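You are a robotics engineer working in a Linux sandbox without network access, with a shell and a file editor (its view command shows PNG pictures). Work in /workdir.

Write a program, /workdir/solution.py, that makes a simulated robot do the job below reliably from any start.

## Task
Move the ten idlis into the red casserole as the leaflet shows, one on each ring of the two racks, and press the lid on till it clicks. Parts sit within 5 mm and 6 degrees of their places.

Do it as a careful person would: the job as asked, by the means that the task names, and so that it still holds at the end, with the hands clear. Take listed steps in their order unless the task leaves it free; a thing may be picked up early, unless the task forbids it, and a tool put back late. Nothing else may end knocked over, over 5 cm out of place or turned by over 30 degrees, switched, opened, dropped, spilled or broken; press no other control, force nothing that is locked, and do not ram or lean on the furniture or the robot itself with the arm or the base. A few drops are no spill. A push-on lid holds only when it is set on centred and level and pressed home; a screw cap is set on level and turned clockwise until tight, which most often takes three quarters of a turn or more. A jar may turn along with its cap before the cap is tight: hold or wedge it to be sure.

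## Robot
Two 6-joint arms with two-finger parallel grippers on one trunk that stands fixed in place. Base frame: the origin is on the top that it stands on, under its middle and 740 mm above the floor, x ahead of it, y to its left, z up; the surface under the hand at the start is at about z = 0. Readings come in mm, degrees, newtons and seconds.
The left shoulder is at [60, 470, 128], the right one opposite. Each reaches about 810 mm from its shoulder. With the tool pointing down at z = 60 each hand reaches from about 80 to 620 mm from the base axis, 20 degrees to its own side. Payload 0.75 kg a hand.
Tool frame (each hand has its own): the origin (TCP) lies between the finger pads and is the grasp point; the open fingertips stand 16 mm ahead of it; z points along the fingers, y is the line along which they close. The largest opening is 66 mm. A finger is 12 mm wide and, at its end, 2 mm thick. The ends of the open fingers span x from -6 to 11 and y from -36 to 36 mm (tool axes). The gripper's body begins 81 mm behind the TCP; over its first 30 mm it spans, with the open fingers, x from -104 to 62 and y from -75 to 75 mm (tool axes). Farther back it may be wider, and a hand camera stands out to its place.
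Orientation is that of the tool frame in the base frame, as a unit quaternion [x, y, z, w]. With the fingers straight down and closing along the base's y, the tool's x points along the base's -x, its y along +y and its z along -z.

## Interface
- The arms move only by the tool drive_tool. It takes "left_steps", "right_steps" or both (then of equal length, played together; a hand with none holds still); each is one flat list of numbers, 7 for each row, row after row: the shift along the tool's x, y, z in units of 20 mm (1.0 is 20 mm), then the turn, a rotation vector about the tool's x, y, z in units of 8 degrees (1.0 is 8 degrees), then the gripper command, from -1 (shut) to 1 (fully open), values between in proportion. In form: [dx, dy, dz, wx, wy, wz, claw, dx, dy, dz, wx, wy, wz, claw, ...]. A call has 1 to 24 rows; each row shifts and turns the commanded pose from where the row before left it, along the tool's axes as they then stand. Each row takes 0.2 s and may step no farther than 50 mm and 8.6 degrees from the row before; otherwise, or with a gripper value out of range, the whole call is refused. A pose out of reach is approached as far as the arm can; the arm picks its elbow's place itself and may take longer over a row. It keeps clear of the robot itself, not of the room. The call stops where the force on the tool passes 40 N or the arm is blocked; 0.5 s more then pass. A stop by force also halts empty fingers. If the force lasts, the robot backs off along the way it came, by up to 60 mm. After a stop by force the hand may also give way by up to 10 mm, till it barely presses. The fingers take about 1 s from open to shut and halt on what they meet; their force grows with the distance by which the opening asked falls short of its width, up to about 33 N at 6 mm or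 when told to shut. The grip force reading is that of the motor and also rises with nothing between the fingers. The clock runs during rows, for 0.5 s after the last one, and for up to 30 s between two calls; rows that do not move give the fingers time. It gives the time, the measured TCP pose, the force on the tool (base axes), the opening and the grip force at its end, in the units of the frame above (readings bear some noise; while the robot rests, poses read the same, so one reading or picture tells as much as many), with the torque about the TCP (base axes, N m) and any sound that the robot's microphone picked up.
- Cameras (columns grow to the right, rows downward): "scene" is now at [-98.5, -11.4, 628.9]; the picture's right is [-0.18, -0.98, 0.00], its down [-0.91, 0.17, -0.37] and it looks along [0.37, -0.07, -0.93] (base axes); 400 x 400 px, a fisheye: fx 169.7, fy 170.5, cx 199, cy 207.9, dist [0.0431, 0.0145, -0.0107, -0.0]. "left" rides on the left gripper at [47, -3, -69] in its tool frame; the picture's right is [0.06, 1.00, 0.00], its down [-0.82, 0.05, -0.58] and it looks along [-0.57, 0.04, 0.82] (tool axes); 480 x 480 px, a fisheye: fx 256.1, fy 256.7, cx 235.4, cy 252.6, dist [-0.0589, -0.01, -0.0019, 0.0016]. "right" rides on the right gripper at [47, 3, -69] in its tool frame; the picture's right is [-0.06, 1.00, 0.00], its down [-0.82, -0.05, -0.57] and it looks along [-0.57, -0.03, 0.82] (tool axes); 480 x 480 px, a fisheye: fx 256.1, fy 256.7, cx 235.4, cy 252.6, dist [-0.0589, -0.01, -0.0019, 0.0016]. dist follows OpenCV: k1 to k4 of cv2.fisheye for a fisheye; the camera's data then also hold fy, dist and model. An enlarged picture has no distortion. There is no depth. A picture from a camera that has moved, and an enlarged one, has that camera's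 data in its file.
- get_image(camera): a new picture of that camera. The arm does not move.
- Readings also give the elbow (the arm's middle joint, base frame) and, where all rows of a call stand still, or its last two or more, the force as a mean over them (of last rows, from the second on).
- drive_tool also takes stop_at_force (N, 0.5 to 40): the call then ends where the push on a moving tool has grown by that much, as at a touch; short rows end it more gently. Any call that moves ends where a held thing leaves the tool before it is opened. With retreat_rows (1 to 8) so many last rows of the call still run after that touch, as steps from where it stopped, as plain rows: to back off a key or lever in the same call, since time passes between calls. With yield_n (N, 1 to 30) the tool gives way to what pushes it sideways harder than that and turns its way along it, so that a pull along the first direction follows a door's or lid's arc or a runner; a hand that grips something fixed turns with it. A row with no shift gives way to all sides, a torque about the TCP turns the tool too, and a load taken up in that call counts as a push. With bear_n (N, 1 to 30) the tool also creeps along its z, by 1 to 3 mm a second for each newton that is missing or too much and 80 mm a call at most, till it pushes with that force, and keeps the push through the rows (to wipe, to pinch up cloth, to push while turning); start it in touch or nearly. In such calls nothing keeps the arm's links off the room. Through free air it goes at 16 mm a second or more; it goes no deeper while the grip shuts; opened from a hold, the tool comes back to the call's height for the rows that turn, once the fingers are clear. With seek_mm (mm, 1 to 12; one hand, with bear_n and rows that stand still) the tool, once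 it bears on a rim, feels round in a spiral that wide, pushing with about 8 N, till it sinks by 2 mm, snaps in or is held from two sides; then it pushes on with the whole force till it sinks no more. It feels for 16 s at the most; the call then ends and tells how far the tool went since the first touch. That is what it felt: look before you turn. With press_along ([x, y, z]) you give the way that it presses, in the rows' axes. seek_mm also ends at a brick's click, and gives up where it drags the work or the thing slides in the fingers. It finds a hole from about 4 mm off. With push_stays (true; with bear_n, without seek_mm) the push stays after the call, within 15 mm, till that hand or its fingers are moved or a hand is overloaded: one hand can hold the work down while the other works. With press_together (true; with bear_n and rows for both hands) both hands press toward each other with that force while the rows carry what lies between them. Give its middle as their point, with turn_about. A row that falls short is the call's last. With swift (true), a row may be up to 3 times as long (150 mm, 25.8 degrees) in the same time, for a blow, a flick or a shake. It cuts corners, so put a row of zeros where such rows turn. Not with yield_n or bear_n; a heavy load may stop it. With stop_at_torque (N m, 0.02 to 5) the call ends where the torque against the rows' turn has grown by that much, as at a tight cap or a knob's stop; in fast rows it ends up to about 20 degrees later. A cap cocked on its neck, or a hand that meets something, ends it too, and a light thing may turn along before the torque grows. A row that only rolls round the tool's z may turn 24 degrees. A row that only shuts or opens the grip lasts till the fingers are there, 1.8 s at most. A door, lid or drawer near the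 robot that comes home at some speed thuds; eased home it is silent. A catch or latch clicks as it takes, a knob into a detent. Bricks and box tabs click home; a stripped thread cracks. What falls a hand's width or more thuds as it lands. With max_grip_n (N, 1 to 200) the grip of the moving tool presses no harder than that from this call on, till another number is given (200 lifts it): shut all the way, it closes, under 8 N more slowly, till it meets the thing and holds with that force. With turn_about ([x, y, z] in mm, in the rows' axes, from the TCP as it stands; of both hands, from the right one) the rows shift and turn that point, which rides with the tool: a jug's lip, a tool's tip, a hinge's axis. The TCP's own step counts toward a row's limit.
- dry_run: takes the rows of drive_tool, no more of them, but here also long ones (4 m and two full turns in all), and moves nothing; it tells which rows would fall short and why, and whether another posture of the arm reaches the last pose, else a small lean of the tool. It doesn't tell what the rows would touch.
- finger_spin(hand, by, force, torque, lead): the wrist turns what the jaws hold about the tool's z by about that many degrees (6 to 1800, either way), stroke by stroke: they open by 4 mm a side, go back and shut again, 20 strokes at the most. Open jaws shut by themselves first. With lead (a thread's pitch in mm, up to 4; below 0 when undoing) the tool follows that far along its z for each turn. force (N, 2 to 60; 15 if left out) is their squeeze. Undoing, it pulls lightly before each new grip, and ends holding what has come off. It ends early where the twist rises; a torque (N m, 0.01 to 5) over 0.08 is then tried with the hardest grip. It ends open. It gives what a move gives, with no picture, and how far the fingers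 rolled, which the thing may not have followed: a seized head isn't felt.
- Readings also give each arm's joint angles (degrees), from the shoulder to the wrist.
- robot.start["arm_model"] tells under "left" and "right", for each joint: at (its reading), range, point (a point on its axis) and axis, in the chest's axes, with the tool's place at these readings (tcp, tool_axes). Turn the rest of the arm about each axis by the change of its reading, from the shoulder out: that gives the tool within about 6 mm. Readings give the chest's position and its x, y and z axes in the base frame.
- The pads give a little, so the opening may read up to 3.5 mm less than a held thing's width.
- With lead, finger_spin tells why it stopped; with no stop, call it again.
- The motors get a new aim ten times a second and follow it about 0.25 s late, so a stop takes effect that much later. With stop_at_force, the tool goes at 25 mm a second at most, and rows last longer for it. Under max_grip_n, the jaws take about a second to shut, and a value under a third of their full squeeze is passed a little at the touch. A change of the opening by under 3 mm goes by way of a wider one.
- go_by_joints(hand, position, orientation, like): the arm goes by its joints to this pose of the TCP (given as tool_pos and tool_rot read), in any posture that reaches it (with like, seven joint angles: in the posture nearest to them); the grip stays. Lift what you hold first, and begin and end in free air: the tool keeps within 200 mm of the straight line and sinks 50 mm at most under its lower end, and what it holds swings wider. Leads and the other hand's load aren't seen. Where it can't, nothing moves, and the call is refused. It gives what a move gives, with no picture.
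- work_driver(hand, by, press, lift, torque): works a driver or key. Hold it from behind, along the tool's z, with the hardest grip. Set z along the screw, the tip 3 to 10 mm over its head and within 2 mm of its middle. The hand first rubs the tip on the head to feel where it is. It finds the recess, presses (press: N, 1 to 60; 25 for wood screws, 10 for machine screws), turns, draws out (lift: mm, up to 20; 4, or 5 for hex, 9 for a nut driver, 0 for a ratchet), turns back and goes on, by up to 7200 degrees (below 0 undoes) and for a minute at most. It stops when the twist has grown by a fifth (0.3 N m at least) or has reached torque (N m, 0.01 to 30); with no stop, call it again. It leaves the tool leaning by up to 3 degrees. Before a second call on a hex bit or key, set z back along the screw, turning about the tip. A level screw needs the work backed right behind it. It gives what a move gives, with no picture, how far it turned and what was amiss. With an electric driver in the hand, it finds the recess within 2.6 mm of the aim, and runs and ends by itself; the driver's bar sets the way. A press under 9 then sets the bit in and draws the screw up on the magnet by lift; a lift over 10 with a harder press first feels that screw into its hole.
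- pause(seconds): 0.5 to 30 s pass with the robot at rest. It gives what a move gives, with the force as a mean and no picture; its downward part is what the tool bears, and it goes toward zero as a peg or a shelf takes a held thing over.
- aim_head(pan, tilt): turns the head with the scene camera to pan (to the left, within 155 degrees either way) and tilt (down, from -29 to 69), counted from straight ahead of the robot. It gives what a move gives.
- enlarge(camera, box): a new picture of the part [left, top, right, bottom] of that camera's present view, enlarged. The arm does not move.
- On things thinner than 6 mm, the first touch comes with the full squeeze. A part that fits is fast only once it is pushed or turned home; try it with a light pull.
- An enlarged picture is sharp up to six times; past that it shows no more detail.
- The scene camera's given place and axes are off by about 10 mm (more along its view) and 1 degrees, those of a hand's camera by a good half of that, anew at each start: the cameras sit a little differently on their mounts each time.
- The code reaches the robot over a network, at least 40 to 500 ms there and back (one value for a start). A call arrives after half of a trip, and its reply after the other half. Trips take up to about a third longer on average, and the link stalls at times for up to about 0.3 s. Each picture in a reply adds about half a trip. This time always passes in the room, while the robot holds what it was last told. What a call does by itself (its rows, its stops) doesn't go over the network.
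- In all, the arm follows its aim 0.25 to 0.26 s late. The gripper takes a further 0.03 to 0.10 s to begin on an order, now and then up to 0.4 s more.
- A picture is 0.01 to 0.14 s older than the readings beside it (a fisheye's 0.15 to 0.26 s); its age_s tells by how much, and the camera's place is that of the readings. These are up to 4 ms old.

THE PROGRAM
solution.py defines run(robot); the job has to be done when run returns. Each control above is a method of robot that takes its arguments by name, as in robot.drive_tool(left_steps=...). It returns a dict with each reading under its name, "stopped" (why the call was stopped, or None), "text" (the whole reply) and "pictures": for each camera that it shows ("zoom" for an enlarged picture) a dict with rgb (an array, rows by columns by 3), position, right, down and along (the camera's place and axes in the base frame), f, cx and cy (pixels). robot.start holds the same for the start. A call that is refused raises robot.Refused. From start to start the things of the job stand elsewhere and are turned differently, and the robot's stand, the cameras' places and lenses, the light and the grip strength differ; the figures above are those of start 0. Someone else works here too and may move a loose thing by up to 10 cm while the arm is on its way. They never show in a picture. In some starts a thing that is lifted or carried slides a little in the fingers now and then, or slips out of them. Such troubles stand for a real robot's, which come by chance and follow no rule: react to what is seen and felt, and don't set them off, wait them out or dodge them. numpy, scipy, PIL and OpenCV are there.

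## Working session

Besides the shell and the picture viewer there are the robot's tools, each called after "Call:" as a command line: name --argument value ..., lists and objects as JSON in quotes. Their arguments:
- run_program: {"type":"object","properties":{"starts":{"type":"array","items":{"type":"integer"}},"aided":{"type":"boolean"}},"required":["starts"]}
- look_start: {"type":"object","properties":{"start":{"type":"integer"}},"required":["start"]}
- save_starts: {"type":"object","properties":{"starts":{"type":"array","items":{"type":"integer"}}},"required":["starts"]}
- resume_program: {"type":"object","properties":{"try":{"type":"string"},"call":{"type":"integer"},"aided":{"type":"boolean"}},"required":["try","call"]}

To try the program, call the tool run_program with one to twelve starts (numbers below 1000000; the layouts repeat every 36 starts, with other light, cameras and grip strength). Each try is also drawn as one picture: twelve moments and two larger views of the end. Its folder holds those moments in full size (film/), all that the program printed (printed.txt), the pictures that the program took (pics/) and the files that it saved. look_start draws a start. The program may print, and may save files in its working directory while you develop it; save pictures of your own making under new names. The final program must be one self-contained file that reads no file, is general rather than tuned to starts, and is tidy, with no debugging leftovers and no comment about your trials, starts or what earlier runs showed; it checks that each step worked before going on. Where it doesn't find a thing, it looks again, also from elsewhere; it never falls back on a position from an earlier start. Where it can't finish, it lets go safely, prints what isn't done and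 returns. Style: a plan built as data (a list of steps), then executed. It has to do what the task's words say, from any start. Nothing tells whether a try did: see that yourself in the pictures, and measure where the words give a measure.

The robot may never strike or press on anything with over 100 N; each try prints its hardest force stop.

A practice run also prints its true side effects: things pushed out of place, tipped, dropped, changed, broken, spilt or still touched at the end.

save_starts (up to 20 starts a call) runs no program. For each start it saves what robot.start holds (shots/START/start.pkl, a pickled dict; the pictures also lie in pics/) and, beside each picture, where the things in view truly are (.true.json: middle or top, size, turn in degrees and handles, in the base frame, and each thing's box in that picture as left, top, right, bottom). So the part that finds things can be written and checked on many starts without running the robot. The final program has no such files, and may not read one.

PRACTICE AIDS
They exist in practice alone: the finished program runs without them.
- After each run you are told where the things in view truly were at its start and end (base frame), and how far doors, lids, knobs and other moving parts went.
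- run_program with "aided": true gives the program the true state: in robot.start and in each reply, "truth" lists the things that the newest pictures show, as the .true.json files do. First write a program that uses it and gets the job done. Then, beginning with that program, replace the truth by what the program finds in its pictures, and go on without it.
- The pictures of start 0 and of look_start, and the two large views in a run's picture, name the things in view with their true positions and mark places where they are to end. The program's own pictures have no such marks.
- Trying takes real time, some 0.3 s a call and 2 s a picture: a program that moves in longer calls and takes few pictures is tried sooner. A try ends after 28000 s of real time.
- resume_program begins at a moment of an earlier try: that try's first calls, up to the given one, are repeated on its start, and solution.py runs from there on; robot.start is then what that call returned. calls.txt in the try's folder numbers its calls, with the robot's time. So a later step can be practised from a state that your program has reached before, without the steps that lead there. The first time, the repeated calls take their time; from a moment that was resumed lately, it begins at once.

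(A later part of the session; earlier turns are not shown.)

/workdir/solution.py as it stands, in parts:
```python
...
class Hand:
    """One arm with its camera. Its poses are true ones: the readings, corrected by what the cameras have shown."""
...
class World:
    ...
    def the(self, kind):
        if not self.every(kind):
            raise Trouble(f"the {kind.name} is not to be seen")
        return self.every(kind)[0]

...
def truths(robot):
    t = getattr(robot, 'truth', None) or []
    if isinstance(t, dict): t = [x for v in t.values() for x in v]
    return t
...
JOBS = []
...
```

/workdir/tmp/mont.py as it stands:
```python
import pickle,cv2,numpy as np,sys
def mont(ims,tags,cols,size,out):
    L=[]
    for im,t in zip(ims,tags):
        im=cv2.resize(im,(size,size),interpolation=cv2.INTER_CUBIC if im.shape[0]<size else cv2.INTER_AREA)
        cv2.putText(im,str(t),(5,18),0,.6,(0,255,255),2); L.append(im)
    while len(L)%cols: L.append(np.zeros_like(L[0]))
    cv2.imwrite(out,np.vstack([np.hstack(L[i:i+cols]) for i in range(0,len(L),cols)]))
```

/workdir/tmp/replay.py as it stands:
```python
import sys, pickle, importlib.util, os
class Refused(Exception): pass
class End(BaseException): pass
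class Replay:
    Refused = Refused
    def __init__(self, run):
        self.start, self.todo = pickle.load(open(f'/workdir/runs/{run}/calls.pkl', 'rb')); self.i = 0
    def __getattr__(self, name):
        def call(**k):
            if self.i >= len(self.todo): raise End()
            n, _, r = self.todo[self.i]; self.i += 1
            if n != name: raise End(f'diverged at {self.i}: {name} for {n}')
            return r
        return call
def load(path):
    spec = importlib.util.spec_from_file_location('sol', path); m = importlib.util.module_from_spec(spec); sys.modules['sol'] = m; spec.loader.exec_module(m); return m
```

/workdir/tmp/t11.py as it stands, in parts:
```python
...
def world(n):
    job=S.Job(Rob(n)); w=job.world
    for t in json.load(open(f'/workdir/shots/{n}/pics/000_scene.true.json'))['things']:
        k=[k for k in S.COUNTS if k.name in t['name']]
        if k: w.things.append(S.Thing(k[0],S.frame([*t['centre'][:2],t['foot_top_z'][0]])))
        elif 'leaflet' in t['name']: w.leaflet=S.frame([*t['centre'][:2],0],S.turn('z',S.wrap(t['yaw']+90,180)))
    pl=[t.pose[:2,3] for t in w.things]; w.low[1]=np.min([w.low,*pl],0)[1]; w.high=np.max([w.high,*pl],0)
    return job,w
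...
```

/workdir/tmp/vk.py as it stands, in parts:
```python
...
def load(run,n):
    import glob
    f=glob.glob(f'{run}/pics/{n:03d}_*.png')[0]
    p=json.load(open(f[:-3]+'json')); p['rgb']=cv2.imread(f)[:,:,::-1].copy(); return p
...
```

Call:
run_program --starts '[72,73,74,75,76,77,78,79]' --aided true

```text
start 72: the program ran to its end; ended at 2478 s after 1263 calls; force stops 0; side effects: none; picture: runs/026_start72/film.png
truly, at the start (base frame, mm): red casserole middle [307.0, -172.0, 45.0], turned -87.0 degrees; small rack middle [321.0, -433.0, 16.0], turned -96.0 degrees; small idli middle [664.0, 161.0, 12.0], turned 39.0 degrees; small idli middle [334.0, 162.0, 17.0], turned -23.0 degrees; small idli middle [155.0, 151.0, 12.0], turned -45.0 degrees; small idli middle [266.0, 69.0, 17.0], turned 111.0 degrees; small idli middle [185.0, 260.0, 12.0], turned -139.0 degrees; large rack middle [601.0, -535.0, 16.0], turned -152.0 degrees; small idli middle [504.0, 33.0, 12.0], turned 48.0 degrees; small idli middle [644.0, 328.0, 12.0], turned 89.0 degrees; small idli middle [461.0, 414.0, 12.0], turned 58.0 degrees; small idli middle [456.0, 199.0, 17.0], turned 86.0 degrees; small idli middle [506.0, -90.0, 12.0], turned 90.0 degrees; red lid middle [254.0, -700.0, 27.0], turned 95.0 degrees; muslin-lined steamer plate middle [315.0, 105.0, 17.0], turned -90.0 degrees; muslin-lined steamer plate middle [505.0, 235.0, 17.0], turned -90.0 degrees
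truly, at the end (base frame, mm): red casserole middle [307.0, -172.0, 45.0], turned -87.0 degrees; small idli middle [255.0, -214.0, 63.0], turned 86.0 degrees; large rack middle [306.0, -173.0, 62.0], turned -90.0 degrees; small idli middle [255.0, -137.0, 63.0], turned -15.0 degrees; small idli middle [326.0, -233.0, 63.0], turned -50.0 degrees; small idli middle [369.0, -173.0, 63.0], turned 152.0 degrees; small idli middle [326.0, -114.0, 63.0], turned -107.0 degrees; red lid middle [407.0, -355.0, 74.0], turned 167.0 degrees; muslin-lined steamer plate middle [505.0, 235.0, 17.0], turned -90.0 degrees; muslin-lined steamer plate middle [316.0, 105.0, 17.0], turned -90.0 degrees
While trying to lay idli 2 of 5 on the small rack: the right arm was held up (stopped in row 7 (right hand): the held thing left the tool; the commanded pose is now the measured one)
While trying to lay idli 3 of 5 on the large rack: the idli is not to be seen at its place on the rack
While trying to set the lid on: injected slip
While trying to set the lid on: the lid is not where it was
While trying to set the lid on: the lid is not where it was
While trying to set the lid on: the lid is not where it was
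While trying to set the lid on: the lid is not where it was
While trying to set the lid on: the lid is not where it was
While trying to set the lid on: the lid is not where it was
While trying to set the lid on: the lid is not where it was
While trying to set the lid on: the lid is not where it was
While trying to set the lid on: the lid is not where it was
Not done: set the lid on
Not done: press the lid till it clicks
t=2478 1263 calls

start 73: the program ran to its end; ended at 2149 s after 1275 calls; force stops 0; side effects: none; picture: runs/026_start73/film.png
truly, at the start (base frame, mm): red casserole middle [399.0, -145.0, 45.0], turned -86.0 degrees; small rack middle [291.0, -401.0, 16.0], turned -86.0 degrees; small idli middle [376.0, 105.0, 17.0], turned -90.0 degrees; small idli middle [529.0, 384.0, 12.0], turned -98.0 degrees; small idli middle [144.0, 11.0, 12.0], turned -156.0 degrees; small idli middle [161.0, 219.0, 12.0], turned 171.0 degrees; small idli middle [334.0, 47.0, 17.0], turned 178.0 degrees; large rack middle [551.0, -527.0, 16.0], turned -93.0 degrees; small idli middle [647.0, 302.0, 12.0], turned 106.0 degrees; small idli middle [406.0, 383.0, 12.0], turned 86.0 degrees; small idli middle [281.0, 310.0, 12.0], turned 122.0 degrees; small idli middle [498.0, 47.0, 12.0], turned 155.0 degrees; small idli middle [699.0, 134.0, 12.0], turned -178.0 degrees; red lid middle [281.0, -677.0, 27.0], turned -103.0 degrees; muslin-lined steamer plate middle [315.0, 105.0, 17.0], turned -90.0 degrees; muslin-lined steamer plate middle [505.0, 235.0, 17.0], turned -90.0 degrees
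truly, at the end (base frame, mm): red casserole middle [399.0, -145.0, 45.0], turned -86.0 degrees; small idli middle [418.0, -86.0, 63.0], turned 74.0 degrees; large rack middle [398.0, -145.0, 62.0], turned -19.0 degrees; small idli middle [463.0, -147.0, 63.0], turned -166.0 degrees; small idli middle [345.0, -182.0, 63.0], turned 94.0 degrees; small idli middle [348.0, -107.0, 63.0], turned 45.0 degrees; small idli middle [418.0, -206.0, 63.0], turned -64.0 degrees; red lid middle [474.0, -325.0, 78.0], turned -27.0 degrees; muslin-lined steamer plate middle [505.0, 235.0, 17.0], turned -90.0 degrees; muslin-lined steamer plate middle [315.0, 105.0, 17.0], turned -90.0 degrees
While trying to lay idli 4 of 5 on the small rack: the right arm was held up (stopped in row 17 (right hand): the held thing left the tool; the commanded pose is now the measured one)
While trying to lay idli 4 of 5 on the small rack: the idli has slipped out of the right hand
While trying to lay idli 4 of 5 on the small rack: the right arm was held up (stopped in row 1 (right hand): the held thing left the tool; the commanded pose is now the measured one)
While trying to set the large rack on the casserole's ledge: injected slip
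While trying to set the lid on: the right arm was held up (stopped in row 4 (right hand): the held thing left the tool; the commanded pose is now the measured one)
While trying to set the lid on: injected slip
While trying to set the lid on: the lid is not to be seen
While trying to set the lid on: the lid is not to be seen
While trying to set the lid on: the lid is not to be seen
While trying to set the lid on: the lid is not to be seen
While trying to set the lid on: the lid is not to be seen
While trying to set the lid on: the lid is not to be seen
While trying to set the lid on: the lid is not to be seen
While trying to set the lid on: the lid is not to be seen
Not done: set the lid on
Not done: press the lid till it clicks
t=2149 1275 calls

start 74: the program ran to its end; ended at 2309 s after 1247 calls; force stops 0; side effects: none; picture: runs/026_start74/film.png
truly, at the start (base frame, mm): red casserole middle [350.0, -150.0, 45.0], turned -90.0 degrees; small rack middle [260.0, -413.0, 16.0], turned 165.0 degrees; small idli middle [103.0, -18.0, 12.0], turned -95.0 degrees; small idli middle [157.0, 245.0, 12.0], turned -57.0 degrees; small idli middle [266.0, 141.0, 17.0], turned 44.0 degrees; small idli middle [189.0, 31.0, 12.0], turned 129.0 degrees; small idli middle [465.0, 29.0, 12.0], turned 151.0 degrees; large rack middle [575.0, -594.0, 16.0], turned -132.0 degrees; small idli middle [669.0, 286.0, 12.0], turned -153.0 degrees; small idli middle [445.0, 387.0, 12.0], turned 74.0 degrees; small idli middle [245.0, 250.0, 12.0], turned 87.0 degrees; small idli middle [653.0, 194.0, 12.0], turned -1.0 degrees; small idli middle [524.0, 177.0, 17.0], turned 153.0 degrees; red lid middle [239.0, -695.0, 27.0], turned -3.0 degrees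; muslin-lined steamer plate middle [315.0, 105.0, 17.0], turned -90.0 degrees; leaflet middle [630.0, -122.0, 133.0], turned -94.0 degrees
truly, at the end (base frame, mm): red casserole middle [350.0, -150.0, 45.0], turned -90.0 degrees; small idli middle [299.0, -115.0, 63.0], turned 84.0 degrees; large rack middle [350.0, -152.0, 62.0], turned -90.0 degrees; small idli middle [414.0, -152.0, 63.0], turned -14.0 degrees; small idli middle [370.0, -92.0, 63.0], turned -112.0 degrees; small idli middle [370.0, -211.0, 63.0], turned 84.0 degrees; small idli middle [299.0, -188.0, 63.0], turned -177.0 degrees; red lid middle [402.0, -354.0, 74.0], turned 76.0 degrees; muslin-lined steamer plate middle [505.0, 235.0, 17.0], turned -90.0 degrees; muslin-lined steamer plate middle [315.0, 105.0, 17.0], turned -90.0 degrees
While trying to set the lid on: injected slip
While trying to set the lid on: the lid is not where it was
While trying to set the lid on: the lid is not where it was
While trying to set the lid on: the lid is not where it was
While trying to set the lid on: the lid is not where it was
While trying to set the lid on: the lid is not where it was
While trying to set the lid on: the lid is not where it was
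While trying to set the lid on: the lid is not where it was
While trying to set the lid on: the lid is not where it was
While trying to set the lid on: the lid is not where it was
Not done: set the lid on
Not done: press the lid till it clicks
t=2309 1247 calls

start 75: the program ran to its end; ended at 942 s after 620 calls; force stops 0; side effects: none; picture: runs/026_start75/film.png
truly, at the start (base frame, mm): red casserole middle [317.0, -154.0, 45.0], turned -88.0 degrees; small rack middle [249.0, -410.0, 16.0], turned -98.0 degrees; small idli middle [427.0, 22.0, 12.0], turned -179.0 degrees; small idli middle [503.0, -105.0, 12.0], turned -55.0 degrees; small idli middle [110.0, 181.0, 12.0], turned -10.0 degrees; small idli middle [143.0, -72.0, 12.0], turned -91.0 degrees; small idli middle [334.0, 47.0, 17.0], turned 178.0 degrees; large rack middle [562.0, -500.0, 16.0], turned -92.0 degrees; small idli middle [621.0, 145.0, 12.0], turned -130.0 degrees; small idli middle [281.0, 259.0, 12.0], turned 44.0 degrees; small idli middle [353.0, 379.0, 12.0], turned 43.0 degrees; small idli middle [505.0, 71.0, 12.0], turned 6.0 degrees; red lid middle [316.0, -692.0, 27.0], turned -87.0 degrees; muslin-lined steamer plate middle [315.0, 105.0, 17.0], turned -90.0 degrees; muslin-lined steamer plate middle [505.0, 235.0, 17.0], turned -90.0 degrees; leaflet middle [659.0, -132.0, 133.0], turned -89.0 degrees
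truly, at the end (base frame, mm): red casserole middle [318.0, -154.0, 45.0], turned -88.0 degrees; large rack middle [317.0, -154.0, 62.0], turned -17.0 degrees; small idli middle [268.0, -193.0, 63.0], turned -75.0 degrees; small idli middle [337.0, -215.0, 63.0], turned 4.0 degrees; small idli middle [265.0, -118.0, 63.0], turned -60.0 degrees; red lid middle [318.0, -154.0, 109.0], turned 3.0 degrees; muslin-lined steamer plate middle [505.0, 235.0, 17.0], turned -90.0 degrees; muslin-lined steamer plate middle [315.0, 105.0, 17.0], turned -90.0 degrees
While trying to set the small rack on the casserole's floor: injected slip
While trying to set the small rack on the casserole's floor: injected slip
While trying to set the small rack on the casserole's floor: injected slip
While trying to lay idli 5 of 5 on the large rack: the idli is not where it was
t=942 620 calls

start 76: the program ran to its end; ended at 1081 s after 679 calls; force stops 0; side effects: none; picture: runs/026_start76/film.png
truly, at the start (base frame, mm): red casserole middle [327.0, -87.0, 45.0], turned -88.0 degrees; small rack middle [314.0, -337.0, 16.0], turned -1.0 degrees; small idli middle [496.0, -32.0, 12.0], turned -174.0 degrees; small idli middle [334.0, 213.0, 17.0], turned -23.0 degrees; small idli middle [166.0, 179.0, 12.0], turned -98.0 degrees; small idli middle [297.0, 318.0, 12.0], turned 96.0 degrees; small idli middle [334.0, 97.0, 17.0], turned 178.0 degrees; large rack middle [622.0, -540.0, 16.0], turned -90.0 degrees; small idli middle [674.0, 393.0, 12.0], turned -82.0 degrees; small idli middle [550.0, 134.0, 12.0], turned -57.0 degrees; small idli middle [406.0, 424.0, 12.0], turned -69.0 degrees; small idli middle [456.0, 249.0, 17.0], turned 86.0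 degrees; small idli middle [615.0, 237.0, 14.0], turned -139.0 degrees; red lid middle [347.0, -598.0, 27.0], turned -179.0 degrees; muslin-lined steamer plate middle [315.0, 155.0, 17.0], turned -90.0 degrees; muslin-lined steamer plate middle [505.0, 285.0, 17.0], turned -90.0 degrees
truly, at the end (base frame, mm): red casserole middle [327.0, -87.0, 45.0], turned -87.0 degrees; small idli middle [389.0, -89.0, 63.0], turned 30.0 degrees; large rack middle [326.0, -89.0, 62.0], turned -18.0 degrees; small idli middle [274.0, -51.0, 63.0], turned -141.0 degrees; small idli middle [274.0, -126.0, 63.0], turned -93.0 degrees; red lid middle [327.0, -87.0, 109.0], turned -102.0 degrees; muslin-lined steamer plate middle [503.0, 286.0, 17.0], turned -90.0 degrees; muslin-lined steamer plate middle [315.0, 155.0, 17.0], turned -90.0 degrees
While trying to set the small rack on the casserole's floor: injected slip
While trying to set the small rack on the casserole's floor: injected slip
While trying to set the lid on: injected slip
t=1081 679 calls

start 77: the program ran to its end; ended at 1484 s after 860 calls; force stops 0; side effects: none; picture: runs/026_start77/film.png
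truly, at the start (base frame, mm): red casserole middle [365.0, -154.0, 45.0], turned -92.0 degrees; small rack middle [335.0, -406.0, 16.0], turned -89.0 degrees; small idli middle [291.0, 265.0, 12.0], turned -42.0 degrees; small idli middle [334.0, 162.0, 17.0], turned -23.0 degrees; small idli middle [266.0, 141.0, 17.0], turned 44.0 degrees; small idli middle [134.0, 68.0, 12.0], turned 59.0 degrees; small idli middle [334.0, 47.0, 17.0], turned 178.0 degrees; large rack middle [593.0, -534.0, 16.0], turned 74.0 degrees; small idli middle [463.0, 20.0, 12.0], turned -172.0 degrees; small idli middle [660.0, 145.0, 12.0], turned -158.0 degrees; small idli middle [375.0, 361.0, 12.0], turned -178.0 degrees; small idli middle [697.0, 240.0, 12.0], turned 33.0 degrees; small idli middle [501.0, 107.0, 12.0], turned 83.0 degrees; red lid middle [261.0, -676.0, 27.0], turned -76.0 degrees; muslin-lined steamer plate middle [315.0, 105.0, 17.0], turned -90.0 degrees; muslin-lined steamer plate middle [505.0, 235.0, 17.0], turned -90.0 degrees
truly, at the end (base frame, mm): red casserole middle [365.0, -154.0, 45.0], turned -92.0 degrees; small rack middle [376.0, -257.0, 106.0], turned -90.0 degrees; small idli middle [291.0, 265.0, 12.0], turned -42.0 degrees; small idli middle [334.0, 162.0, 17.0], turned -23.0 degrees; small idli middle [266.0, 141.0, 17.0], turned 44.0 degrees; small idli middle [134.0, 68.0, 12.0], turned 59.0 degrees; small idli middle [334.0, 47.0, 17.0], turned 178.0 degrees; large rack middle [593.0, -534.0, 16.0], turned 74.0 degrees; small idli middle [463.0, 20.0, 12.0], turned -172.0 degrees; small idli middle [660.0, 145.0, 12.0], turned -158.0 degrees; small idli middle [375.0, 361.0, 12.0], turned -178.0 degrees; small idli middle [697.0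, 240.0, 12.0], turned 33.0 degrees; small idli middle [501.0, 107.0, 12.0], turned 83.0 degrees; red lid middle [261.0, -676.0, 27.0], turned -76.0 degrees; muslin-lined steamer plate middle [505.0, 235.0, 17.0], turned -90.0 degrees; muslin-lined steamer plate middle [315.0, 105.0, 17.0], turned -90.0 degrees
While trying to set the small rack on the casserole's floor: injected slip
While trying to set the small rack on the casserole's floor: the small rack is not to be seen
While trying to set the small rack on the casserole's floor: the small rack is not to be seen
While trying to set the small rack on the casserole's floor: the small rack is not to be seen
While trying to set the small rack on the casserole's floor: the small rack is not to be seen
While trying to set the small rack on the casserole's floor: the small rack is not to be seen
While trying to set the small rack on the casserole's floor: the small rack is not to be seen
While trying to set the small rack on the casserole's floor: the small rack is not to be seen
While trying to set the small rack on the casserole's floor: the small rack is not to be seen
While trying to set the small rack on the casserole's floor: the small rack is not to be seen
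Not done: set the small rack on the casserole's floor
Not done: lay idli 1 of 5 on the small rack
Not done: lay idli 2 of 5 on the small rack
Not done: lay idli 3 of 5 on the small rack
Not done: lay idli 4 of 5 on the small rack
Not done: lay idli 5 of 5 on the small rack
Not done: set the large rack on the casserole's ledge
Not done: lay idli 1 of 5 on the large rack
Not done: lay idli 2 of 5 on the large rack
Not done: lay idli 3 of 5 on the large rack
Not done: lay idli 4 of 5 on the large rack
Not done: lay idli 5 of 5 on the large rack
Not done: set the lid on
Not done: press the lid till it clicks
t=1484 860 calls

start 78: the program ran to its end; ended at 1774 s after 1000 calls; force stops 0; side effects: none; picture: runs/026_start78/film.png
truly, at the start (base frame, mm): red casserole middle [225.0, -152.0, 45.0], turned 82.0 degrees; small rack middle [260.0, -425.0, 16.0], turned -91.0 degrees; small idli middle [376.0, 105.0, 17.0], turned -90.0 degrees; small idli middle [95.0, 60.0, 12.0], turned -56.0 degrees; small idli middle [444.0, -1.0, 12.0], turned -156.0 degrees; small idli middle [437.0, -210.0, 12.0], turned 71.0 degrees; small idli middle [148.0, 169.0, 12.0], turned -52.0 degrees; large rack middle [605.0, -603.0, 16.0], turned -12.0 degrees; small idli middle [527.0, 289.0, 17.0], turned 47.0 degrees; small idli middle [705.0, 252.0, 12.0], turned -45.0 degrees; small idli middle [239.0, 258.0, 12.0], turned 72.0 degrees; small idli middle [635.0, 131.0, 12.0], turned -1.0 degrees; small idli middle [440.0, -109.0, 12.0], turned 128.0 degrees; red lid middle [256.0, -702.0, 27.0], turned 70.0 degrees; muslin-lined steamer plate middle [315.0, 105.0, 17.0], turned -90.0 degrees; muslin-lined steamer plate middle [505.0, 235.0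, 17.0], turned -90.0 degrees
truly, at the end (base frame, mm): red casserole middle [225.0, -152.0, 45.0], turned 82.0 degrees; small rack middle [226.0, -150.0, 26.0], turned -21.0 degrees; small idli middle [174.0, -185.0, 27.0], turned -79.0 degrees; small idli middle [177.0, -112.0, 27.0], turned -75.0 degrees; small idli middle [437.0, -210.0, 12.0], turned 71.0 degrees; small idli middle [250.0, -88.0, 27.0], turned -73.0 degrees; large rack middle [281.0, -235.0, 106.0], turned 40.0 degrees; small idli middle [527.0, 289.0, 17.0], turned 47.0 degrees; small idli middle [705.0, 252.0, 12.0], turned -45.0 degrees; small idli middle [239.0, 258.0, 12.0], turned 72.0 degrees; small idli middle [635.0, 131.0, 12.0], turned -1.0 degrees; small idli middle [291.0, -153.0, 27.0], turned 74.0 degrees; red lid middle [256.0, -702.0, 27.0], turned 70.0 degrees; muslin-lined steamer plate middle [505.0, 235.0, 17.0], turned -90.0 degrees; muslin-lined steamer plate middle [315.0, 105.0, 17.0], turned -90.0 degrees
While trying to lay idli 2 of 5 on the small rack: the idli is not where it was
While trying to set the large rack on the casserole's ledge: injected slip
While trying to set the large rack on the casserole's ledge: the large rack is not to be seen
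While trying to set the large rack on the casserole's ledge: the large rack is not to be seen
While trying to set the large rack on the casserole's ledge: the large rack is not to be seen
While trying to set the large rack on the casserole's ledge: the large rack is not to be seen
While trying to set the large rack on the casserole's ledge: the large rack is not to be seen
While trying to set the large rack on the casserole's ledge: the large rack is not to be seen
While trying to set the large rack on the casserole's ledge: the large rack is not to be seen
While trying to set the large rack on the casserole's ledge: the large rack is not to be seen
While trying to set the large rack on the casserole's ledge: the large rack is not to be seen
Not done: set the large rack on the casserole's ledge
Not done: lay idli 1 of 5 on the large rack
Not done: lay idli 2 of 5 on the large rack
Not done: lay idli 3 of 5 on the large rack
Not done: lay idli 4 of 5 on the large rack
Not done: lay idli 5 of 5 on the large rack
Not done: set the lid on
Not done: press the lid till it clicks
t=1774 1000 calls

start 79: the program ran to its end; ended at 487 s after 321 calls; force stops 0; side effects: none; picture: runs/026_start79/film.png
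truly, at the start (base frame, mm): red casserole middle [403.0, -148.0, 45.0], turned -174.0 degrees; small rack middle [305.0, -416.0, 16.0], turned 9.0 degrees; small idli middle [274.0, 268.0, 12.0], turned -79.0 degrees; small idli middle [334.0, 163.0, 17.0], turned -23.0 degrees; small idli middle [81.0, 60.0, 12.0], turned 90.0 degrees; small idli middle [266.0, 69.0, 17.0], turned 111.0 degrees; small idli middle [157.0, -35.0, 12.0], turned 115.0 degrees; large rack middle [608.0, -525.0, 16.0], turned 91.0 degrees; small idli middle [361.0, 281.0, 12.0], turned 81.0 degrees; small idli middle [683.0, 309.0, 12.0], turned -63.0 degrees; small idli middle [502.0, 62.0, 12.0], turned -18.0 degrees; small idli middle [456.0, 199.0, 17.0], turned 86.0 degrees; small idli middle [644.0, 140.0, 12.0], turned 31.0 degrees; red lid middle [276.0, -678.0, 27.0], turned -85.0 degrees; muslin-lined steamer plate middle [315.0, 105.0, 17.0], turned -90.0 degrees; muslin-lined steamer plate middle [505.0, 235.0, 17.0], turned -90.0 degrees
truly, at the end (base frame, mm): red casserole middle [403.0, -148.0, 45.0], turned -174.0 degrees; small rack middle [396.0, -232.0, 106.0], turned 43.0 degrees; small idli middle [274.0, 268.0, 12.0], turned -79.0 degrees; small idli middle [334.0, 163.0, 17.0], turned -23.0 degrees; small idli middle [81.0, 60.0, 12.0], turned 90.0 degrees; small idli middle [266.0, 69.0, 17.0], turned 111.0 degrees; small idli middle [157.0, -35.0, 12.0], turned 115.0 degrees; large rack middle [608.0, -525.0, 16.0], turned 91.0 degrees; small idli middle [361.0, 281.0, 12.0], turned 81.0 degrees; small idli middle [683.0, 309.0, 12.0], turned -63.0 degrees; small idli middle [502.0, 62.0, 12.0], turned -18.0 degrees; small idli middle [456.0, 199.0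, 17.0], turned 86.0 degrees; small idli middle [644.0, 140.0, 12.0], turned 31.0 degrees; red lid middle [276.0, -678.0, 27.0], turned -85.0 degrees; muslin-lined steamer plate middle [505.0, 235.0, 17.0], turned -90.0 degrees; muslin-lined steamer plate middle [315.0, 105.0, 17.0], turned -90.0 degrees
While trying to set the small rack on the casserole's floor: injected slip
While trying to set the small rack on the casserole's floor: the right hand has no room to take the small rack
While trying to set the small rack on the casserole's floor: the right hand has no room to take the small rack
While trying to set the small rack on the casserole's floor: the small rack is not to be seen
While trying to set the small rack on the casserole's floor: the right hand has no room to take the small rack
While trying to set the small rack on the casserole's floor: the right hand has no room to take the small rack
While trying to set the small rack on the casserole's floor: the right hand has no room to take the small rack
While trying to set the small rack on the casserole's floor: the right hand has no room to take the small rack
While trying to set the small rack on the casserole's floor: the right hand has no room to take the small rack
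While trying to set the small rack on the casserole's floor: the right hand has no room to take the small rack
Not done: set the small rack on the casserole's floor
Not done: lay idli 1 of 5 on the small rack
Not done: lay idli 2 of 5 on the small rack
Not done: lay idli 3 of 5 on the small rack
Not done: lay idli 4 of 5 on the small rack
Not done: lay idli 5 of 5 on the small rack
Not done: set the large rack on the casserole's ledge
Not done: lay idli 1 of 5 on the large rack
Not done: lay idli 2 of 5 on the large rack
Not done: lay idli 3 of 5 on the large rack
Not done: lay idli 4 of 5 on the large rack
Not done: lay idli 5 of 5 on the large rack
Not done: set the lid on
Not done: press the lid till it clicks
t=487 321 calls
```

```bash
cd /workdir; cat tmp/pics.py; for s in 72 73 79 77 78; do echo == $s; grep -A22 INJECT runs/026_start$s/log.txt | tail -23 | cut -c1-170 | head -14; done; ls -la runs/026_start72 | head
```

```text
import sys,pickle; sys.path.insert(0,'/workdir/tmp')
from mont import *
run=sys.argv[1]; s,c=pickle.load(open(f'/workdir/runs/{run}/calls.pkl','rb'))
P=[(i,k,p) for i,(n,_,r) in enumerate(c,1) for k,p in (r.get('pictures') or {}).items()]
sel=sys.argv[2]
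if ':' in sel:
    a,b=[int(x) if x else None for x in sel.split(':')]; P=P[a:b]
elif '-' in sel:
    a,b=[int(x) for x in sel.split('-')]; P=[p for p in P if a<=p[0]<=b]
else: P=[p for p in P if p[0] in [int(x) for x in sel.split(',')]]
cols=int(sys.argv[3]) if len(sys.argv)>3 else 4; size=int(sys.argv[4]) if len(sys.argv)>4 else 360
mont([np.ascontiguousarray(np.uint8(p['rgb'])[...,::-1]) for _,_,p in P],[f'{i} {k}' for i,k,_ in P],min(cols,len(P)),size,'/workdir/tmp/a.png')
== 72
475 INJECT lid [  80.5 -130.7  181.6]
477 TROUBLE injected slip
485 survey {'small rack': 1, 'idli': 10, 'large rack': 1, 'casserole': 1, 'steamer plate': 2} 0 0
487    saw casserole 0.78 0.93 [ 307.7 -174.4    0.3] off [ 0.7 -2.3  0.1]
487    ring 6 [] [ 7.5  0.3 -1.3  0.1  0.2 -0.1] off [ 8.9 -2.5 -2.2]
487    pentagon [-0.  -0.3  0. ] 0.06
487    found [0.2 0.4 2.3 0.8 1.1]
487 tier large rack [] 5 [0.5 0.5 1.7 0.3 1.1]
487 STEP set the lid on t=902
492 survey {'small rack': 1, 'idli': 10, 'large rack': 1, 'casserole': 1, 'steamer plate': 2} 0 0
497 survey {'small rack': 1, 'idli': 10, 'large rack': 1, 'casserole': 1, 'steamer plate': 2} 0 0
503 survey {'small rack': 1, 'idli': 10, 'large rack': 1, 'casserole': 1, 'steamer plate': 2} 0 0
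507    saw idli 1.00 0.94 [ 417.1 -374.6   37.5] off [  93.1 -143.7   21.6]
513    saw idli 0.62 0.76 [ 262.6 -161.7   10.1] off [  6.6 -22.7  -4.9]
== 73
585 INJECT lid [  47.5 -113.   187.1]
587 TROUBLE injected slip
595 survey {'small rack': 1, 'idli': 10, 'large rack': 1, 'casserole': 1, 'steamer plate': 2} 0 0
597    saw casserole 0.79 0.86 [ 401.6 -143.1    0.2] off [2.6 2.  0. ]
597    ring 7 [] [-7.2  5.7  2.2 -0.   0.5 -0.4] off [-2.5  6.4  1.1]
597    pentagon [ 0.1 -0.1  0. ] -0.01
597    found [1.5 0.3 2.6 1.9 0.6]
597 tier large rack [] 5 [0.8 1.4 1.2 1.4 1.7]
597 STEP set the lid on t=941
602 survey {'small rack': 1, 'idli': 10, 'large rack': 1, 'casserole': 1, 'steamer plate': 2} 0 0
607 survey {'small rack': 1, 'idli': 10, 'large rack': 1, 'casserole': 1, 'steamer plate': 2} 0 0
613 survey {'small rack': 1, 'idli': 10, 'large rack': 1, 'casserole': 1, 'steamer plate': 2} 0 0
625    saw idli 0.49 0.80 [370.8 -93.5  20.9] off [21.7 12.5  5.9]
662    glance 0.97 0.68
== 79
 50 INJECT small rack [ -4.4 -81.  153.9]
 52 TROUBLE injected slip
 60 survey {'casserole': 1, 'lid': 1, 'large rack': 1, 'steamer plate': 2, 'idli': 10} 10 0
 62    saw casserole 0.79 0.58 [ 402.5 -150.7    0.3] off [-0.5 -2.7  0.1]
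 62 STEP set the small rack on the casserole's floor t=89
 67 survey {'casserole': 1, 'lid': 1, 'large rack': 1, 'steamer plate': 2, 'idli': 10} 10 0
 72 survey {'casserole': 1, 'lid': 1, 'small rack': 1, 'large rack': 1, 'steamer plate': 2, 'idli': 10} 8 2
 75    saw casserole 0.85 0.54 [ 402.5 -150.7    0.3] off [-0.4 -2.7  0.1]
 75 TROUBLE the right hand has no room to take the small rack
 81 survey {'casserole': 1, 'lid': 1, 'large rack': 1, 'steamer plate': 2, 'idli': 10} 10 0
 83    saw casserole 0.85 0.52 [ 402.6 -150.4    0.8] off [-0.3 -2.4  0.2]
 83 STEP set the small rack on the casserole's floor t=118
 88 survey {'casserole': 1, 'lid': 1, 'large rack': 1, 'steamer plate': 2, 'idli': 10} 10 0
 93 survey {'casserole': 1, 'lid': 1, 'small rack': 1, 'large rack': 1, 'steamer plate': 2, 'idli': 10} 8 2
== 77
 50 INJECT small rack [ 13.  -99.4 154.9]
 52 TROUBLE injected slip
 60 survey {'casserole': 1, 'lid': 1, 'large rack': 1, 'steamer plate': 2, 'idli': 10} 10 0
 62    saw casserole 0.86 0.58 [ 367.8 -158.    -0.3] off [ 2.8 -4.1 -0.1]
 62 STEP set the small rack on the casserole's floor t=87
 67 survey {'casserole': 1, 'lid': 1, 'large rack': 1, 'steamer plate': 2, 'idli': 10} 10 0
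 72 survey {'casserole': 1, 'lid': 1, 'large rack': 1, 'steamer plate': 2, 'idli': 10} 8 2
 78 survey {'casserole': 1, 'lid': 1, 'large rack': 1, 'steamer plate': 2, 'idli': 10} 10 0
 84    saw idli 1.00 1.00 [468.7  17.5   3.4] off [ 6.6 -1.3  0.8]
 84    saw idli 1.00 1.00 [506.  102.3   4.8] off [ 7.  -1.5  1.2]
 84    saw idli 1.00 1.00 [340.4  48.1   3.9] off [ 6.5  0.5 -0.3]
 88    saw idli 1.00 1.00 [338.4  45.7   2.2] off [ 3.7 -2.3 -0.7]
 88    saw idli 1.00 1.00 [140.6  64.5   4. ] off [ 5.  -1.9  1. ]
 88    saw idli 1.00 0.92 [339. 161.   4.] off [ 4.7 -1.8 -0.3]
== 78
219 INJECT large rack [ 55.4 -83.1 150.7]
221 TROUBLE injected slip
229 survey {'small rack': 1, 'idli': 10, 'casserole': 1, 'lid': 1, 'steamer plate': 2} 4 1
231    saw casserole 0.88 0.62 [ 222.2 -151.5   -1.5] off [-2.9  0.3 -0.4]
231    ring 7 [] [ 7.5  3.5  2.1  0.7 -0.   0.2] off [ 5.9  4.7 -0.6]
231    found [3.  2.5]
231 tier small rack [] 2 [2.1 2.7 1.2 2.4 2. ]
231 STEP set the large rack on the casserole's ledge t=350
236 survey {'small rack': 1, 'idli': 10, 'casserole': 1, 'lid': 1, 'steamer plate': 2} 4 1
241 survey {'small rack': 1, 'idli': 10, 'casserole': 1, 'lid': 1, 'steamer plate': 2} 2 3
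247 survey {'small rack': 1, 'idli': 10, 'casserole': 1, 'lid': 1, 'steamer plate': 2} 4 1
249    saw idli 1.00 1.00 [ 433.8 -208.1    1.3] off [-3.   1.8  0.3]
257    saw idli 1.00 0.79 [253.4 -95.5 -10.5] off [  3.4  -7.5 -25.5]
270    saw idli 1.00 0.96 [234.  257.6  -5.1] off [-5.  -0.5 -5.1]
total 340588
drwxr-xr-x   4 agent agent      4096 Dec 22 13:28 .
drwxr-xr-x 105 agent agent      4096 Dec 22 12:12 ..
-rw-r--r--   1 agent agent 347376234 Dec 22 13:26 calls.pkl
-rw-r--r--   1 agent agent     28802 Jan  1  1970 calls.txt
drwxr-xr-x   2 agent agent      4096 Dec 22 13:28 film
-rw-r--r--   1 agent agent    888926 Jan  1  1970 film.png
-rw-r--r--   1 agent agent    234606 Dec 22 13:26 lags.pkl
-rw-r--r--   1 agent agent     31754 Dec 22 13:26 log.txt
drwxr-xr-x   2 agent agent     36864 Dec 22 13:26 pics
```

```bash
cd /workdir; cat > tmp/p2.py <<'EOF'
import sys,pickle; sys.path.insert(0,'/workdir/tmp')
from mont import *
ims=[];ls=[]
for run,ids in (('72',(483,487)),('73',(593,597)),('79',(58,62)),('78',(227,231))):
    s,c=pickle.load(open(f'/workdir/runs/026_start{run}/calls.pkl','rb'))
    for i in ids:
        r=c[i-1][2]
        for k,p in r['pictures'].items():
            ims.append(np.ascontiguousarray(np.uint8(p['rgb'])[...,::-1])); ls.append(f'{run} {i} {k}')
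    t=r['truth']; t=[x for v in t.values() for x in v] if isinstance(t,dict) else t
    print(run,[(x['name'],x['centre'],x.get('tilt')) for x in t if 'idli' not in x['name'] and 'plate' not in x['name']])
print([x for x in t if 'rack' in x['name']][0])
mont(ims,ls,4,420,'/workdir/tmp/a.png')
EOF
python tmp/p2.py; df -h /workdir | tail -1
```

```text
72 [('red casserole', [307.0, -172.0, 45.0], 0), ('small rack', [307.0, -174.0, 26.0], 0), ('large rack', [306.0, -173.0, 62.0], 0), ('red lid', [407.0, -355.0, 74.0], 28), ('leaflet', [667.0, -157.0, 133.0], 0)]
73 [('red casserole', [399.0, -145.0, 45.0], 0), ('small rack', [400.0, -144.0, 26.0], 0), ('large rack', [398.0, -145.0, 62.0], 0), ('red lid', [474.0, -325.0, 78.0], 31), ('leaflet', [659.0, -158.0, 133.0], 0)]
79 [('red casserole', [403.0, -148.0, 45.0], 0), ('small rack', [396.0, -232.0, 106.0], 0), ('large rack', [608.0, -525.0, 16.0], 0), ('red lid', [276.0, -678.0, 27.0], 0), ('leaflet', [669.0, -138.0, 133.0], 0)]
78 [('red casserole', [225.0, -152.0, 45.0], 0), ('small rack', [226.0, -150.0, 26.0], 0), ('large rack', [281.0, -235.0, 106.0], 0), ('red lid', [256.0, -702.0, 27.0], 0)]
{'name': 'small rack', 'centre': [226.0, -150.0, 26.0], 'size': [202.0, 201.0, 31.0], 'yaw': -21.0, 'tilt': 0, 'foot_top_z': [10.0, 41.0]}
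/dev/vda        252G  5.3G   76G   7% /
```

View /workdir/tmp/a.png

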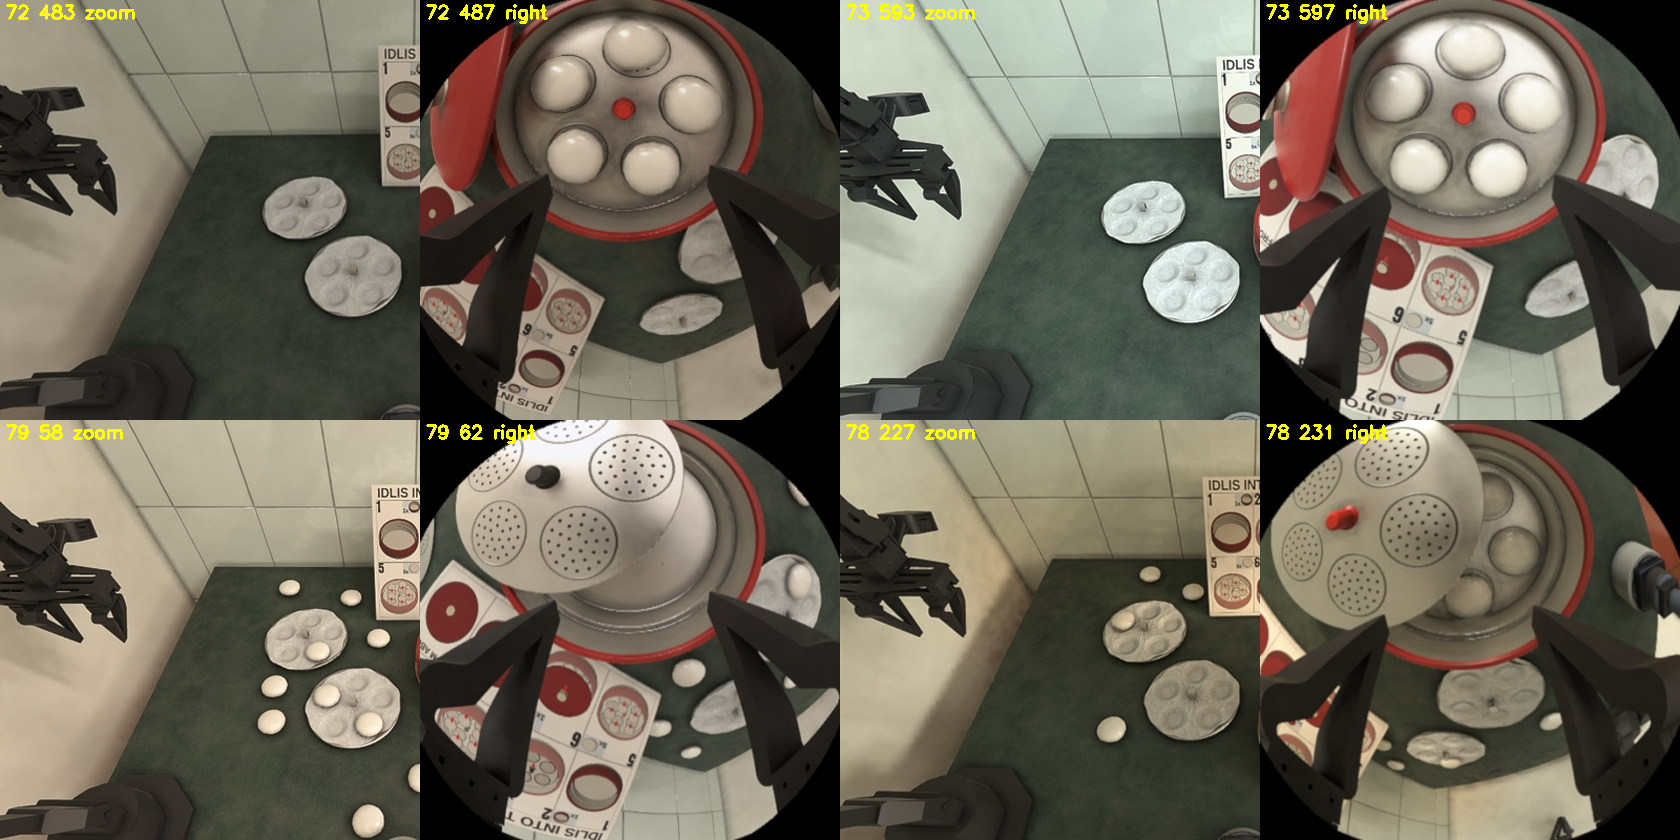

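```bash
cd /workdir; cat > tmp/ask_data.py <<'EOF'
# views of askew racks and lids, with corrected camera poses, from replays
from replay import *
import numpy as np
out=[]
for run in sys.argv[1:]:
    S=load(f'/workdir/runs/{run}/solution.py'); os.chdir('/tmp')
    r=Replay(run); r.todo=r.todo[:max(i for i,l in enumerate(r.todo) if i< int([l for l in open(f'/workdir/runs/{run}/log.txt') if 'INJECT' in l][-1].split()[0])+45)]
    first=int([l for l in open(f'/workdir/runs/{run}/log.txt') if 'INJECT' in l][-1].split()[0]); what=[l for l in open(f'/workdir/runs/{run}/log.txt') if 'INJECT' in l][-1].split('INJECT ')[1].split(' [')[0]
    look=S.Hand.look
    def spy(self):
        v=look(self)
        if r.i>first:
            t=[x for x in S.truths(self.robot) if what in x['name']]
            if t: out.append(dict(run=run,call=r.i,what=what,truth=t[0],pot=S.JOBS[0].world.the(S.CASSEROLE).pose,view=dict(rgb=v.rgb.astype(np.float16),clear=v.clear>0,pose=v.pose,focal=v.focal,middle=v.middle,lens=v.lens)))
        return v
    S.Hand.look=spy; S.DUMP=lambda r:None
    try: S.run(r)
    except End as e: print(run,e,r.i,len(out))
pickle.dump(out,open('/workdir/tmp/askew_%s.pkl'%sys.argv[1],'wb'))
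EOF
cd tmp; (python ask_data.py 026_start72 026_start77 026_start78 > a1.txt 2>&1 &  python ask_data.py 026_start73 026_start74 026_start79 > a2.txt 2>&1; wait); grep -v While a1.txt a2.txt; python - <<'EOF'
import pickle,glob,numpy as np
from mont import *
D=[d for f in sorted(glob.glob('/workdir/tmp/askew_*.pkl')) for d in pickle.load(open(f,'rb'))]
L=[d for d in D if d['what']=='lid' and np.hypot(*(d['view']['pose'][:2,3]-d['truth']['centre'][:2]))<170]
print(len(D),len(L))
mont([np.ascontiguousarray(np.uint8(np.clip(d['view']['rgb'],0,255))[...,::-1]) for d in L[:6]],[f"{d['run'][-2:]} {d['call']}" for d in L[:6]],3,400,'/workdir/tmp/a.png')
EOF
```

```text
a1.txt:026_start72  519 8
a1.txt:026_start77  94 16
a1.txt:026_start78  263 24
a2.txt:026_start73  629 8
a2.txt:026_start74  530 16
a2.txt:026_start79  94 19
43 8
```

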